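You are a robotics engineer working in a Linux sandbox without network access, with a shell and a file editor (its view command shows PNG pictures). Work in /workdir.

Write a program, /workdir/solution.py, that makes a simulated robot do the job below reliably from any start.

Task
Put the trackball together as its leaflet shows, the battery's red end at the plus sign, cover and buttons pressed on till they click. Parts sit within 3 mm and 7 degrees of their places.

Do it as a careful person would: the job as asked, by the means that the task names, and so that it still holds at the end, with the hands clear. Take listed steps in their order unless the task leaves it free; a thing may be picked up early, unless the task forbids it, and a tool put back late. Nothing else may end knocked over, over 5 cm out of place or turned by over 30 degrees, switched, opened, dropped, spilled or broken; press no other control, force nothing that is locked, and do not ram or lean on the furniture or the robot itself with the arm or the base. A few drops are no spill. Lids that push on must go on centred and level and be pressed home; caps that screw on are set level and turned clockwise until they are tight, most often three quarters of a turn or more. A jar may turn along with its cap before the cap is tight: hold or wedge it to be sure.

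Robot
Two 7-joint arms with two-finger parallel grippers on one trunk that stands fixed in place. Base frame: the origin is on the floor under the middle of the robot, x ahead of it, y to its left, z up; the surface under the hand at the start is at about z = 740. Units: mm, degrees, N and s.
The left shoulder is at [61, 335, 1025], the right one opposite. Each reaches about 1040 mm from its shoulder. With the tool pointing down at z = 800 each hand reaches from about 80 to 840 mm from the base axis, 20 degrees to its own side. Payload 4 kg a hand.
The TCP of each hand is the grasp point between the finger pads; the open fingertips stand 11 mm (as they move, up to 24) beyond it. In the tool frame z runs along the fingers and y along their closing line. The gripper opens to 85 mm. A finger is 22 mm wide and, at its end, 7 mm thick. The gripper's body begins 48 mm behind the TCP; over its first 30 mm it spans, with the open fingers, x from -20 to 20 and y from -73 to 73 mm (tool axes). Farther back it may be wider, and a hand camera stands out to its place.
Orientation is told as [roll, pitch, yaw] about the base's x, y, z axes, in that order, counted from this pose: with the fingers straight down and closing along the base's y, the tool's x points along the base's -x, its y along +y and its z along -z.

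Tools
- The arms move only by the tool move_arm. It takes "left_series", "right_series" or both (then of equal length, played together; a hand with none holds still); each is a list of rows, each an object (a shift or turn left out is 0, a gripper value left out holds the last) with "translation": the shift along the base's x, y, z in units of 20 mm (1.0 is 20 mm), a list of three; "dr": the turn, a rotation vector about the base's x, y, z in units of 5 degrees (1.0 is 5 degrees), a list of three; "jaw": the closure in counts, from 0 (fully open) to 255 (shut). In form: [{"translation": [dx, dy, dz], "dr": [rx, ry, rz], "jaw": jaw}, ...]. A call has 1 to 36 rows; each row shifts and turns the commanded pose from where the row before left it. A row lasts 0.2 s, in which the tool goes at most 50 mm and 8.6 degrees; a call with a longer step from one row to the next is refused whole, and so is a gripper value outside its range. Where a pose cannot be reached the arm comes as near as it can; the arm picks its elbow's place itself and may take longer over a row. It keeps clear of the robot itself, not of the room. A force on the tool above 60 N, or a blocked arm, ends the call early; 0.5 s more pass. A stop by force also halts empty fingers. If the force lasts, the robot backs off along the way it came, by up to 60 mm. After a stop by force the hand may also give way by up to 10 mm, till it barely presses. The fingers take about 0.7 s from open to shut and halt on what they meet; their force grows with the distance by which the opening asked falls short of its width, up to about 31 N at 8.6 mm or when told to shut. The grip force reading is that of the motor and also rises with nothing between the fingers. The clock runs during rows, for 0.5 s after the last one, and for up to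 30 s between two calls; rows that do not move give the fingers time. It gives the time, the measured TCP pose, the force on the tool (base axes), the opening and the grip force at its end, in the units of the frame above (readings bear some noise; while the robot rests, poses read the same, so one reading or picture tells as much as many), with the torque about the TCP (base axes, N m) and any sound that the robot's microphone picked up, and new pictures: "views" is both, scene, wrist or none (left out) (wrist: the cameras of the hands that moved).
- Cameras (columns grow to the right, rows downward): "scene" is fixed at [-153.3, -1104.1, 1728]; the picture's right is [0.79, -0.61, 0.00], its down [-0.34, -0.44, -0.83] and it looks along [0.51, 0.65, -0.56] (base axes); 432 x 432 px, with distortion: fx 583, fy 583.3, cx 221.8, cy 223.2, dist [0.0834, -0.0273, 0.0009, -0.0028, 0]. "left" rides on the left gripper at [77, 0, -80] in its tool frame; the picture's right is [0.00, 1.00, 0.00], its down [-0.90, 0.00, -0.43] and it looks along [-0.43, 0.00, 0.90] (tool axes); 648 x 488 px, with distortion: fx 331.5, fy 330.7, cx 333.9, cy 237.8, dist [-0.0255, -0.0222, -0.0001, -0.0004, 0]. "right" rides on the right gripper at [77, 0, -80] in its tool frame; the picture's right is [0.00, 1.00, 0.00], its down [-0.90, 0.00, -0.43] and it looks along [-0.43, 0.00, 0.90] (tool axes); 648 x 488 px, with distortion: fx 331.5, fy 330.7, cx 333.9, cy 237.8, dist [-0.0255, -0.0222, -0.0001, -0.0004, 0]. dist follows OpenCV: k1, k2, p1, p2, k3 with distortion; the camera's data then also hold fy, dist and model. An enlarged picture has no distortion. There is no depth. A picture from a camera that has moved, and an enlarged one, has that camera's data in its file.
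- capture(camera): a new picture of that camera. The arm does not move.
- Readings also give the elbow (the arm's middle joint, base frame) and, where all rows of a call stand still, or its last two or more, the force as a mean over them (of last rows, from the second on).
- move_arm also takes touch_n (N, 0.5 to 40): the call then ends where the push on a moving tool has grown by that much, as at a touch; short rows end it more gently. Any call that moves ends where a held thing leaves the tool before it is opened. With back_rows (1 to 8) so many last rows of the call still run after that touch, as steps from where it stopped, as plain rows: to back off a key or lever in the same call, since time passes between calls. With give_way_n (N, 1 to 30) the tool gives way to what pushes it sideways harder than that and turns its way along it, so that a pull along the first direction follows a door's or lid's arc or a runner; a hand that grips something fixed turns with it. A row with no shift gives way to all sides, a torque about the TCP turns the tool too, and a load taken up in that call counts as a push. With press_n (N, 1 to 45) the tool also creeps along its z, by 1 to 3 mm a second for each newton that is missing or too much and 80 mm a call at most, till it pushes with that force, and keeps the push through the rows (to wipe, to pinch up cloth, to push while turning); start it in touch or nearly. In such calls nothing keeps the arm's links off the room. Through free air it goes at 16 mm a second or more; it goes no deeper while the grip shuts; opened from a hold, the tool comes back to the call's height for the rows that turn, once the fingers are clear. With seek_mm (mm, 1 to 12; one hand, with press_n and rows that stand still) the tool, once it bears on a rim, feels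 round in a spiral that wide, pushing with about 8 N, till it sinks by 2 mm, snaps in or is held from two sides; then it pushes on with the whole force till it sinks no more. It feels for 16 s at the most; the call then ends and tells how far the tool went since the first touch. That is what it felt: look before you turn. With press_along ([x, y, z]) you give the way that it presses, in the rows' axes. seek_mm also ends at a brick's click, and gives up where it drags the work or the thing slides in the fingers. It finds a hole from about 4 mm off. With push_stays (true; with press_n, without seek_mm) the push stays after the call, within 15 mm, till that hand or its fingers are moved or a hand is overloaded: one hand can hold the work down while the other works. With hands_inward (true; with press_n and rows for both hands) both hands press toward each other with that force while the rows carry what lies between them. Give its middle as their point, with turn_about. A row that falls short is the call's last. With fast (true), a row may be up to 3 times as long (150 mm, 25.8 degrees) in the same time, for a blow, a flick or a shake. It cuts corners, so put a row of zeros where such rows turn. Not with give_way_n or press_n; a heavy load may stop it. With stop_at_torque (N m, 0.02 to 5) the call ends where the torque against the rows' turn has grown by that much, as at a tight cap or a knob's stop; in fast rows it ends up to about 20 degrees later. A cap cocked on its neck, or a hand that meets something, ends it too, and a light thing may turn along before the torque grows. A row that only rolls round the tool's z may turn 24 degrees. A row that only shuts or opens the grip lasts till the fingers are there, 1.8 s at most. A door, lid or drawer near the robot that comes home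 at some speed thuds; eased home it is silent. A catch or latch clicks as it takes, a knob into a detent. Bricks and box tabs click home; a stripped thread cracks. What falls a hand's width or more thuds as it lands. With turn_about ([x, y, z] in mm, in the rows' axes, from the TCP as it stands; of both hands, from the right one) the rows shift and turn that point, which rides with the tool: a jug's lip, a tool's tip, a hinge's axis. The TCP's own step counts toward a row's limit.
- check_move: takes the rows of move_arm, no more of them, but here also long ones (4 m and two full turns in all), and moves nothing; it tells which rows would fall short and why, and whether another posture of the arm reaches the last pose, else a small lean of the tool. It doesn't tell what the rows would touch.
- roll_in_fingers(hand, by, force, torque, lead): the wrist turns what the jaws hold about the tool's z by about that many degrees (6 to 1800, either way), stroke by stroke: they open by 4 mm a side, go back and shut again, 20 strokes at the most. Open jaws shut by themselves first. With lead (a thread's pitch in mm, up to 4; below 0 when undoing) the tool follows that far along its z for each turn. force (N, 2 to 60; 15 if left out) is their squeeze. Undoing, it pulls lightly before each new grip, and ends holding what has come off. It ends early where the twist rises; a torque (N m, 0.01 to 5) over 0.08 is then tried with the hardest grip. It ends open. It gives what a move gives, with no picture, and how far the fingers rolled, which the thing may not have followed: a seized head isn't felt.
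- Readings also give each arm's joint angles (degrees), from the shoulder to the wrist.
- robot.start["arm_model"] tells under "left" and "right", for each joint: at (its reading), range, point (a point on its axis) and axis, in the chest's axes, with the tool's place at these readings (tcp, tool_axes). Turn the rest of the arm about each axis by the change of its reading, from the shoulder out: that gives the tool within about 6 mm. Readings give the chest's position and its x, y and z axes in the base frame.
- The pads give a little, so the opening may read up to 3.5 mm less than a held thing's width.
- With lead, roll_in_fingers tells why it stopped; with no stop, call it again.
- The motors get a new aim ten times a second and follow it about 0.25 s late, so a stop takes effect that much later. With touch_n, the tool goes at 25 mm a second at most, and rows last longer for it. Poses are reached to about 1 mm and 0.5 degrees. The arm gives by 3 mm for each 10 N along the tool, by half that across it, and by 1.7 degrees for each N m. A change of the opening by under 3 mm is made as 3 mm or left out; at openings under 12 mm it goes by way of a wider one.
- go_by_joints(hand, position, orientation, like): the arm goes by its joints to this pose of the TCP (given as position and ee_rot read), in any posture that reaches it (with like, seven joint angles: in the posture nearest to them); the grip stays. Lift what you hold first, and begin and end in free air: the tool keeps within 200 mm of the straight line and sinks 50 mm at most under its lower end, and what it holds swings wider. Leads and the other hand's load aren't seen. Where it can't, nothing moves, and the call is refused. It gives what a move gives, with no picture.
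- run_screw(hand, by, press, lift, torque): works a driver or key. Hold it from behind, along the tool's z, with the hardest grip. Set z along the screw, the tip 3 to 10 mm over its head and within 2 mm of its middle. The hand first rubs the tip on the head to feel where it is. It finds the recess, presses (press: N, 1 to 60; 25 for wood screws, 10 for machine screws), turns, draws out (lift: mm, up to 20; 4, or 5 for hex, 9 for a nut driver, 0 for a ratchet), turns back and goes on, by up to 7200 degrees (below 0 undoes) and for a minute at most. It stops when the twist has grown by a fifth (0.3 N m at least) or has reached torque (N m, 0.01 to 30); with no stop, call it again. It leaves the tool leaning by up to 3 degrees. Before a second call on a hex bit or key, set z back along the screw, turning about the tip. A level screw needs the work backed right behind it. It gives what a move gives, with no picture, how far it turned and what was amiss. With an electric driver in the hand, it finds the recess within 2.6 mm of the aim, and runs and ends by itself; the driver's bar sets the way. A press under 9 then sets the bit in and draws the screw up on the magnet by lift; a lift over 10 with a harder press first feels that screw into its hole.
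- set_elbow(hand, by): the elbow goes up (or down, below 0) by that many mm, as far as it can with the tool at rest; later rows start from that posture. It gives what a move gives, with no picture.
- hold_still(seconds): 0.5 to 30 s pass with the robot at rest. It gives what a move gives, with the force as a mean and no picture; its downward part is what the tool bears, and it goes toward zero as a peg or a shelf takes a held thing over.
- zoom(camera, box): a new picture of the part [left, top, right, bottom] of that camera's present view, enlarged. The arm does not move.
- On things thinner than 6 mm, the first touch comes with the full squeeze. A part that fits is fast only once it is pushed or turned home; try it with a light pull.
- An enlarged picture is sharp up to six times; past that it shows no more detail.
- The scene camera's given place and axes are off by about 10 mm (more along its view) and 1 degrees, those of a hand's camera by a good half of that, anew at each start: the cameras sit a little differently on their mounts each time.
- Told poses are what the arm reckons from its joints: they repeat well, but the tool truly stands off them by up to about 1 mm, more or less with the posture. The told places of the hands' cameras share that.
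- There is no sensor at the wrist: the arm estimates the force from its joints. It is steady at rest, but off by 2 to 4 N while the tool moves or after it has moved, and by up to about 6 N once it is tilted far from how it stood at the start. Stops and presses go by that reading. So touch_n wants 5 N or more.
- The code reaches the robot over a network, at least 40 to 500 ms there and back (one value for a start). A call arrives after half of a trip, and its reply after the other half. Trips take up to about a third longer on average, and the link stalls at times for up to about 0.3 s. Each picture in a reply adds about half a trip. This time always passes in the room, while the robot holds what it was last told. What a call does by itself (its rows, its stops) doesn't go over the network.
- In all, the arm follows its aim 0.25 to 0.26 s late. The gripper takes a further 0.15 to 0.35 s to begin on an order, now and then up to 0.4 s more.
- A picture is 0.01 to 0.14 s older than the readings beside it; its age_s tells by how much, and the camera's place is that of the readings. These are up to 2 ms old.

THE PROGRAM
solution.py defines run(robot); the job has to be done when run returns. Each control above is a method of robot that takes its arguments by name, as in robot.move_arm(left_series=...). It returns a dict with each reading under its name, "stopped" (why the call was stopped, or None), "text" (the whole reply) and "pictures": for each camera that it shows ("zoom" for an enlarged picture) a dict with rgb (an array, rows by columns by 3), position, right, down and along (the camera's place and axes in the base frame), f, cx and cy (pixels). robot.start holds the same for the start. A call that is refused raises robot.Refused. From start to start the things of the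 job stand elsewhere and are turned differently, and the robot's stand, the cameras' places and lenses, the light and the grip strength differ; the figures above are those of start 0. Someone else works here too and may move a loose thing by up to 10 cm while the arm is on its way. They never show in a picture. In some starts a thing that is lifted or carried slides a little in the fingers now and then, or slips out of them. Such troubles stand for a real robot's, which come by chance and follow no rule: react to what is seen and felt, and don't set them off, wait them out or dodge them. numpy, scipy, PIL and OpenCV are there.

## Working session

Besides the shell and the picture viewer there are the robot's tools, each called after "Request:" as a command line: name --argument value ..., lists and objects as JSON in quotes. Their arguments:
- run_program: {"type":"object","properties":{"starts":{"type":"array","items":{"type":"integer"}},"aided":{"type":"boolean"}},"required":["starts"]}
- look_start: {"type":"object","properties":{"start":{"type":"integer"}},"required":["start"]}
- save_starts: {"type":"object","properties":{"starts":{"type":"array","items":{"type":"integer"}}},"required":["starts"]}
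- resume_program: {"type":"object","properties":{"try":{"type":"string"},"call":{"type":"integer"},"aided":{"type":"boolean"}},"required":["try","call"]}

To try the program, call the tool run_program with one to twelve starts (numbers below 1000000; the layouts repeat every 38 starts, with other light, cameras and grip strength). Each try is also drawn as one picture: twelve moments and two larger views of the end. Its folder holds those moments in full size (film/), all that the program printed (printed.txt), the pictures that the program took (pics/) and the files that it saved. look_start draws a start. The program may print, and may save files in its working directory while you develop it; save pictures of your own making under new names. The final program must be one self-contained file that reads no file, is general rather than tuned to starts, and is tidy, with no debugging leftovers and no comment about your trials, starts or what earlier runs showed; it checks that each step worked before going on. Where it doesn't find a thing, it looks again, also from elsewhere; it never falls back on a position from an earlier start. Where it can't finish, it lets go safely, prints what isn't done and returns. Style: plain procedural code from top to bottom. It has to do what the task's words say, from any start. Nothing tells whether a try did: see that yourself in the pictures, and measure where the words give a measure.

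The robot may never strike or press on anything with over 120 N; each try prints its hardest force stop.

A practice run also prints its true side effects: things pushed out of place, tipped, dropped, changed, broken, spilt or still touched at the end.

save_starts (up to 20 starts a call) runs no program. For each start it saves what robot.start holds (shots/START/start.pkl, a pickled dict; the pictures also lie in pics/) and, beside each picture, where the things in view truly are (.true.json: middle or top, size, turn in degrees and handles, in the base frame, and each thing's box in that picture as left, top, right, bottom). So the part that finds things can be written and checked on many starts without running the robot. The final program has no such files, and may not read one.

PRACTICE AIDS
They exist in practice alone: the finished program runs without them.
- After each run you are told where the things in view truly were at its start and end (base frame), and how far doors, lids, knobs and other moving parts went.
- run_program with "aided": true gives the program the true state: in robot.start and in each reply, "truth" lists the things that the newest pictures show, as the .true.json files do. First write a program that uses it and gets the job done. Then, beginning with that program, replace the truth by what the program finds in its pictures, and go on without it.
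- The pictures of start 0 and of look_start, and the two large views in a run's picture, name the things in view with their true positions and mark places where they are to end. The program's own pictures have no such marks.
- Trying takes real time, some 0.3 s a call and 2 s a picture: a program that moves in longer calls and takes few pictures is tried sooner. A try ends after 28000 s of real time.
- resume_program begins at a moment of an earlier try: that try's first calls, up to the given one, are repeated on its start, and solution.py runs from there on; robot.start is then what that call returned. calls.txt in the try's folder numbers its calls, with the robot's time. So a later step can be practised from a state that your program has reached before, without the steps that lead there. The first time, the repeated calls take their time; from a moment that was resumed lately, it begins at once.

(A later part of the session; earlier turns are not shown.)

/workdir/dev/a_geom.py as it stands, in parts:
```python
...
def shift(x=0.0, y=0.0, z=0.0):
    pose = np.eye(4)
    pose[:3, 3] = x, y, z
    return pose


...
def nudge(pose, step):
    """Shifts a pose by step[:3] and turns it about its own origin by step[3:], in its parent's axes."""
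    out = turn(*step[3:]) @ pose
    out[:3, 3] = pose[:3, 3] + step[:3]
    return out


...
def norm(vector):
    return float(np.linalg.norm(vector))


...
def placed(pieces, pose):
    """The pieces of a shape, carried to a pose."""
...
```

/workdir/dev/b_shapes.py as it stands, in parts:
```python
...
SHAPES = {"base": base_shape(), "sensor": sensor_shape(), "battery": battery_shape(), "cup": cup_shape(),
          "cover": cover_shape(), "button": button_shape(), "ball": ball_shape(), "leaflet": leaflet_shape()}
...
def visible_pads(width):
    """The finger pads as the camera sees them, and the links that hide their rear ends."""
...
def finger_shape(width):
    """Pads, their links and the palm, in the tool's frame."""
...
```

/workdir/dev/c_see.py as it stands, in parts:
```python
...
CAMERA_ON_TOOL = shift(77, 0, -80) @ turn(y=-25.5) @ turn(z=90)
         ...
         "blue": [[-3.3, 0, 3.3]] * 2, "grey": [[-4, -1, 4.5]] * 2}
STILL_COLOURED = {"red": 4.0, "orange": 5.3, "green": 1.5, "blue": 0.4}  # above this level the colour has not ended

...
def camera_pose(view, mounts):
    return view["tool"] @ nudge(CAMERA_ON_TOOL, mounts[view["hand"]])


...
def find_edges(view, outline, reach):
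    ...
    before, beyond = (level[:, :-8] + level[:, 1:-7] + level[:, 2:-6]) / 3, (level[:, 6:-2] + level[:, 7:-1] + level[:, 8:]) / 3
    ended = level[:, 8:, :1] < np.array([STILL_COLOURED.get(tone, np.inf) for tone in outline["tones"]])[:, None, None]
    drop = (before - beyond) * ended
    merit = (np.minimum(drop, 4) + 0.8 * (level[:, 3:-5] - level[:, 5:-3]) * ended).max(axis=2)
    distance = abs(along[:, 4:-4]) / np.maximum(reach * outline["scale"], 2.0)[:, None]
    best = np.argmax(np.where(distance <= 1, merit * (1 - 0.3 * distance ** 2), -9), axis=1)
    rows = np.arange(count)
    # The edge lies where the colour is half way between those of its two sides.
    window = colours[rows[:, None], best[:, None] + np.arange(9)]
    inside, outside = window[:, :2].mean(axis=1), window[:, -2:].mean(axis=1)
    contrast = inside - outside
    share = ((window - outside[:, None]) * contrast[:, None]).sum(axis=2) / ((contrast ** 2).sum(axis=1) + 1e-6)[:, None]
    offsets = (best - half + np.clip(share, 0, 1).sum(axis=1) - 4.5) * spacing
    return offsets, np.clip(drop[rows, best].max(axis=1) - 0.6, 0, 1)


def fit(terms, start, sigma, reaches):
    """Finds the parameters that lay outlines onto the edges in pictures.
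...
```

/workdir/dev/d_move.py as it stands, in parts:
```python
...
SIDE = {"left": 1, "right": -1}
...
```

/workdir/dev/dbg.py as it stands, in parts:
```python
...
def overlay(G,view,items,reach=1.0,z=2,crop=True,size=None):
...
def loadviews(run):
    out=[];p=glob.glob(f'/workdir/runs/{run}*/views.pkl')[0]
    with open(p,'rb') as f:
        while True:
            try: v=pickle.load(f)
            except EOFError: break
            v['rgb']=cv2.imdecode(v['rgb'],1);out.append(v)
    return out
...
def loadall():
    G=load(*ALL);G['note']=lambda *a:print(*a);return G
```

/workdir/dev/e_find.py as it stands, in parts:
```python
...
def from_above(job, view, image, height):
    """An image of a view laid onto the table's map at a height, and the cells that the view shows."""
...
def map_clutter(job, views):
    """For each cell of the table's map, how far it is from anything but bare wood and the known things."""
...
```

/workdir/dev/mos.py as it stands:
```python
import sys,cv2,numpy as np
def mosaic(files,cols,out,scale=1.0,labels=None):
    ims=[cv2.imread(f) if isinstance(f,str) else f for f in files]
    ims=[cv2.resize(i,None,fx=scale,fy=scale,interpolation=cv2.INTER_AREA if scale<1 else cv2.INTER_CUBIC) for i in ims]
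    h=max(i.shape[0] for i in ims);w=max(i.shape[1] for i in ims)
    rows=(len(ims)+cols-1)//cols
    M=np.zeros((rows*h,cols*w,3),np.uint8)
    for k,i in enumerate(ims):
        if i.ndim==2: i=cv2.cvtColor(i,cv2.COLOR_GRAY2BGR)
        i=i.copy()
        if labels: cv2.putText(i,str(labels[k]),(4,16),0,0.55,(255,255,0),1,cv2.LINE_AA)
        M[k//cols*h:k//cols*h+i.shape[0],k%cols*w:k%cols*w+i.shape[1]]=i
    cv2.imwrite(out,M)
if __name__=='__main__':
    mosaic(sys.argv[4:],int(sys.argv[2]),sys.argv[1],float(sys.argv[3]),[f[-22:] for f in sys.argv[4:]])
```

```bash
cd /workdir/dev; cat > picks.py <<'E'
from dbg import *
import sys,re
def picks(G,run):
    V=loadviews(run);norm=G['norm']
    for l in open(glob.glob(f'/workdir/runs/{run}*/notes.txt')[0]):
        m=re.search(r'v(\d+)\s+pick at \[(.*?)\] (\S+) open',l)
        if m:
            k=int(m[1]);p=np.array(m[2].split(),float)
            part=min(V[k-1]['loose'],key=lambda q:norm(q['pose'][:3,3]-p));kind=part['kind']
            T=min(V[k-1]['truth'],key=lambda t:norm(np.array(t['centre'])-p-[0,0,5])+99*(t['name'].split()[-1] not in (kind,'board')))
            z=T['centre'][2] if kind in('ball','battery') else T['foot_top_z'][0]
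            if z>770 or (T['tilt']>2 and kind not in('ball','battery')): continue
            yield kind,G['shift'](p[0],p[1],z)@G['turn'](z=float(m[3])),V[k-2:k],T
E
cat > w6.py <<'E'
from picks import *
G=loadall();globals().update({k:v for k,v in G.items() if k[0]!='_'})
for run in sys.argv[1:]:
    res={}
    for kind,P,views,T in picks(G,run):
        if kind=='ball': continue
        terms=[(v,SHAPES[kind],lambda s,cam=camera_pose(v,v['mounts']):(cam,nudge(P,np.r_[s[:3],0,0,s[3]])@np.diag([1+s[4]/100,1+s[5]/100,1+(s[5]/100 if kind=='battery' else 0),1])),placed(finger_shape(round(v['width'])),v['tool'])) for v in views]
        s,_,c=fit(terms,np.zeros(6),[3,3,5,3,5,5],[3,2,1.5,1.5,1])
        res.setdefault(views[0]['hand'],[]).append((kind[:3],round(s[2],1)))
    for h,r in res.items(): print(run,h[0],'mean %.2f'%np.mean([x[1] for x in r]),' '.join('%s %.1f'%x for x in r))
E
OMP_NUM_THREADS=1 python3 w6.py 020_start1 020_start2 021_start0 021_start5 > /tmp/p1.txt & OMP_NUM_THREADS=1 python3 w6.py 021_start6 021_start10 021_start13 > /tmp/p2.txt; wait; cat /tmp/p1.txt /tmp/p2.txt
```

```text
020_start1 l mean 1.64 sen 0.7 bat 2.3 bat 1.3 bat 0.8 cup 2.4 cov 3.7 but 0.3
020_start1 r mean 1.10 but 1.1
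020_start2 l mean 1.10 sen 0.3 bat 1.2 cup 2.1 cov 1.5 but 0.4
020_start2 r mean -0.40 but -0.4
021_start0 r mean 2.20 sen 2.2
021_start5 l mean 2.52 sen 2.4 sen 2.2 bat 2.5 cup 2.8 cov 3.4 but 2.2 but 2.7 but 2.2 but 2.5 but 2.3
021_start5 r mean 1.90 but 1.9
021_start6 l mean 2.02 sen 2.0 bat 1.4 cup 1.6 cov 3.2 but 1.9
021_start10 l mean 1.77 sen 1.6 bat 2.3 bat 1.4 cup 1.6 cov 1.9 but 1.8 but 1.8
021_start13 l mean 1.30 sen 1.3
```

```bash
cd /workdir/dev; python3 - <<'E'
s=open('c_see.py').read()
s=s.replace("    window = colours[rows[:, None], best[:, None] + np.arange(9)]\n","    window = colours[rows[:, None], best[:, None] + np.arange(9)] ** GAMMA[0]\n")
s=s.replace("STILL_COLOURED = {","GAMMA = [1.0]\nSTILL_COLOURED = {")
open('c_see.py','w').write(s)
E
cat > w7.py <<'E'
from picks import *
G=loadall();globals().update({k:v for k,v in G.items() if k[0]!='_'})
RUNS='020_start1 020_start2 021_start0 021_start5 021_start6 021_start10 021_start13'.split()
def calviews(run):
    V=loadviews(run);L=open(glob.glob(f'/workdir/runs/{run}*/notes.txt')[0]).read()
    return V,max(int(m) for m in re.findall(r'v(\d+) calibrate',L))
def cal(views,mount,base):
    terms=[(view,SHAPES['base'],lambda p,view=view:(view['tool']@nudge(CAMERA_ON_TOOL,p[:6]),nudge(base,np.r_[p[6:8],0,0,0,p[8]])@np.diag([1+p[9]/100,1+p[9]/100,1,1])),placed(finger_shape(85),view['tool'])) for view in views]
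    for view in views:
        pd,links=visible_pads(round(view['width'],1));terms.append((view,pd,lambda p:(nudge(CAMERA_ON_TOOL,p[:6]),shift()),links))
    p,cov,c=fit(terms,np.r_[mount,0,0,0,0],[5,5,5,1,1,1,5,5,3,2],[4,4,2,2,1,1,1])
    n=len(views)
    return p[:6],p[9],c[:n,1].sum()/c[:n,0].sum(),c[n:,1].sum()/c[n:,0].sum()
if __name__=='__main__':
  for g in sys.argv[1:]:
    GAMMA[0]=float(g);S=[];res={};tri=[]
    for run in RUNS:
        V,n=calviews(run);M={}
        for h in SIDE:
            M[h],*r=cal([v for v in V[:n] if v['hand']==h],V[n]['mounts'][h],V[n]['base']);S.append(r)
        for kind,P,views,T in picks(G,run):
            mk=lambda v,k:(v,SHAPES[kind],lambda s,cam=camera_pose(v,M):(cam,nudge(P,np.r_[s[:2],s[2]*k,0,0,s[3]])@np.diag([1+s[4]/100,1+s[5]/100,1+(s[5]/100 if kind in('battery','ball') else 0),1])),placed(finger_shape(round(v['width'])),v['tool']))
            for v in views:
                s,_,c=fit([mk(v,0)],np.zeros(6),[3,3,5,3,5,5],[3,2,1.5,1.5,1]);res.setdefault(kind,[]).append(s[4:])
            if kind!='ball': tri.append(fit([mk(v,1) for v in views],np.zeros(6),[3,3,5,3,5,5],[3,2,1.5,1.5,1])[0][2])
    S=np.array(S);print('gamma',g,'plate scale,shares',S.mean(0),S.std(0),'tri %.2f %.2f'%(np.median(tri),np.std(tri)))
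    for k,r in res.items(): print('  ',k,len(r),np.median(r,0),np.std(r,0))
E
OMP_NUM_THREADS=1 python3 w7.py 1.0 > /tmp/p1.txt & OMP_NUM_THREADS=1 python3 w7.py 2.2 > /tmp/p2.txt; wait; cat /tmp/p1.txt /tmp/p2.txt
```

```text
gamma 1.0 plate scale,shares [-1.34  0.91  0.63] [0.36 0.03 0.02] tri -0.42 0.71
   sensor 16 [-1.28 -1.49] [0.46 0.73]
   battery 16 [-0.74 -1.47] [0.29 2.49]
   cup 10 [-0.87 -1.34] [0.36 0.41]
   cover 10 [-0.73 -1.06] [1.04 0.36]
   button 26 [-0.8  -1.16] [0.48 1.16]
   ball 20 [-0.68 -1.14] [1.18 1.01]
gamma 2.2 plate scale,shares [-1.11  0.93  0.63] [0.32 0.02 0.02] tri -0.24 0.66
   sensor 16 [-0.87 -0.94] [0.47 0.69]
   battery 16 [-0.51 -1.25] [0.25 2.21]
   cup 10 [-0.88 -1.28] [0.37 0.44]
   cover 10 [-0.44 -0.82] [0.98 0.32]
   button 26 [-0.55 -1.27] [0.47 1.21]
   ball 20 [-0.31 -0.72] [1.06 0.93]
```

```bash
cd /workdir/dev; cat > w8.py <<'E'
from w7 import *
GAMMA[0]=2.2
ims=[]
for run,h in [('021_start5','left'),('021_start13','right')]:
    V,n=calviews(run);vs=[v for v in V[:n] if v['hand']==h];m=cal(vs,V[n]['mounts'][h],V[n]['base'])[0]
    for v in (vs[1],vs[-1]):
        pd,links=visible_pads(round(v['width'],1))
        ims.append(overlay(G,v,[(nudge(CAMERA_ON_TOOL,m),pd,shift(),links)],1.0,z=3.6)[:480])
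w=min(i.shape[1] for i in ims);cv2.imwrite('/tmp/a.png',np.vstack([i[:,:w] for i in ims]))
E
python3 w8.py
```

```text
(no output)
```

View /tmp/a.png

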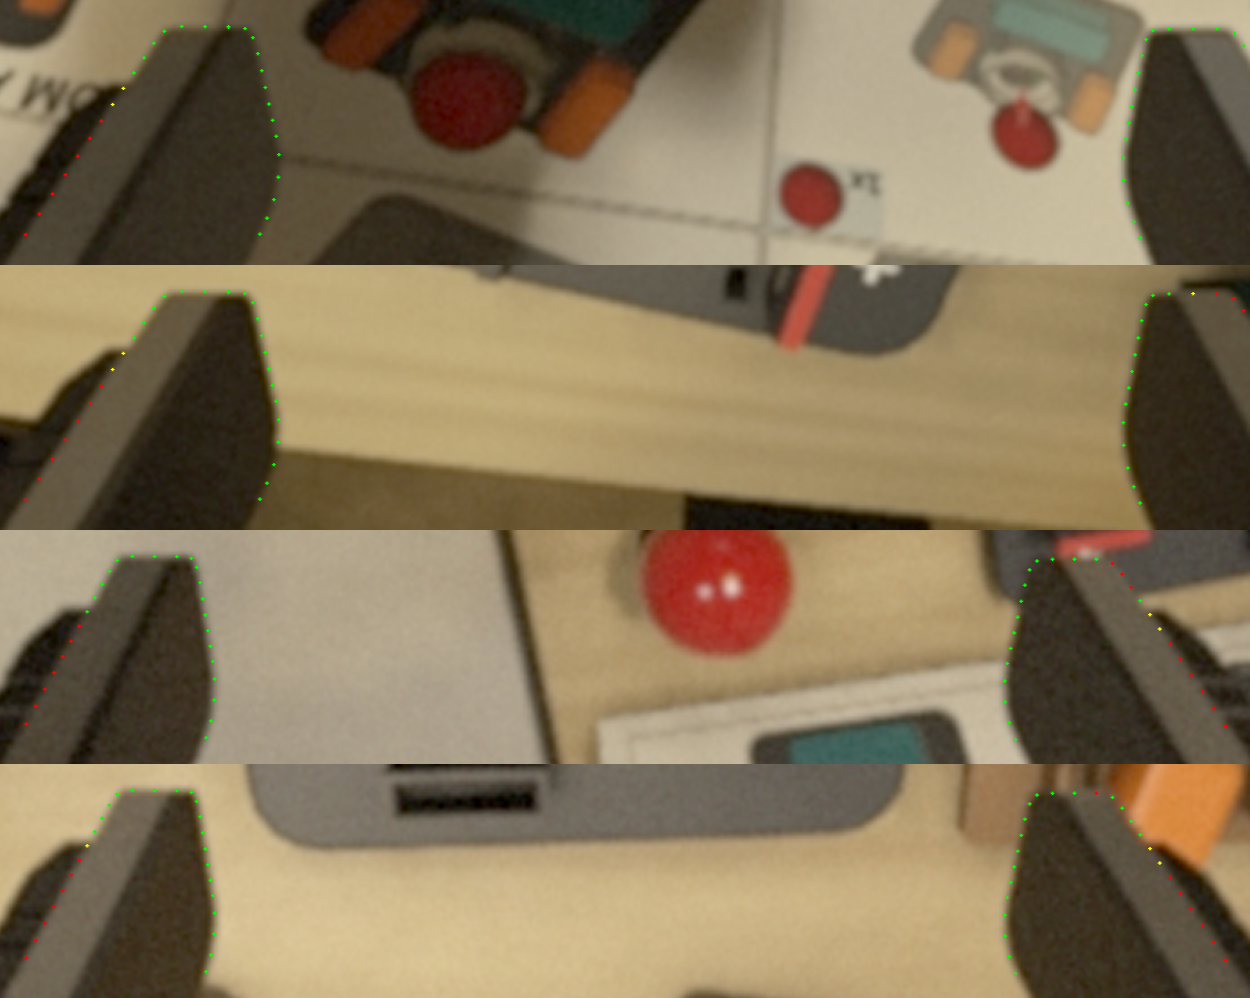

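```bash
cd /workdir/dev; cat > w9.py <<'E'
from w7 import *
ims=[]
for run in ['021_start13','021_start5','020_start2','021_start0']:
    V,n=calviews(run);v=V[n];job={'mounts':v['mounts'],'base':v['base'],'loose':v['loose']};views=V[:6]
    lay=[[from_above(job,w,w['rgb'][...,c],0) for c in range(3)] for w in views]
    im=np.max([np.dstack([l[c][0]*l[c][1] for c in (2,1,0)]) for l in lay],0).astype('uint8')
    room=map_clutter(job,views)
    ims+=[im,np.dstack([np.clip(room*6,0,255).astype('uint8')]*3)]
mosaic(ims,2,'/tmp/a.png',1.3,[str(i) for i in range(8)])
E
python3 w9.py
```

```text
(no output)
```

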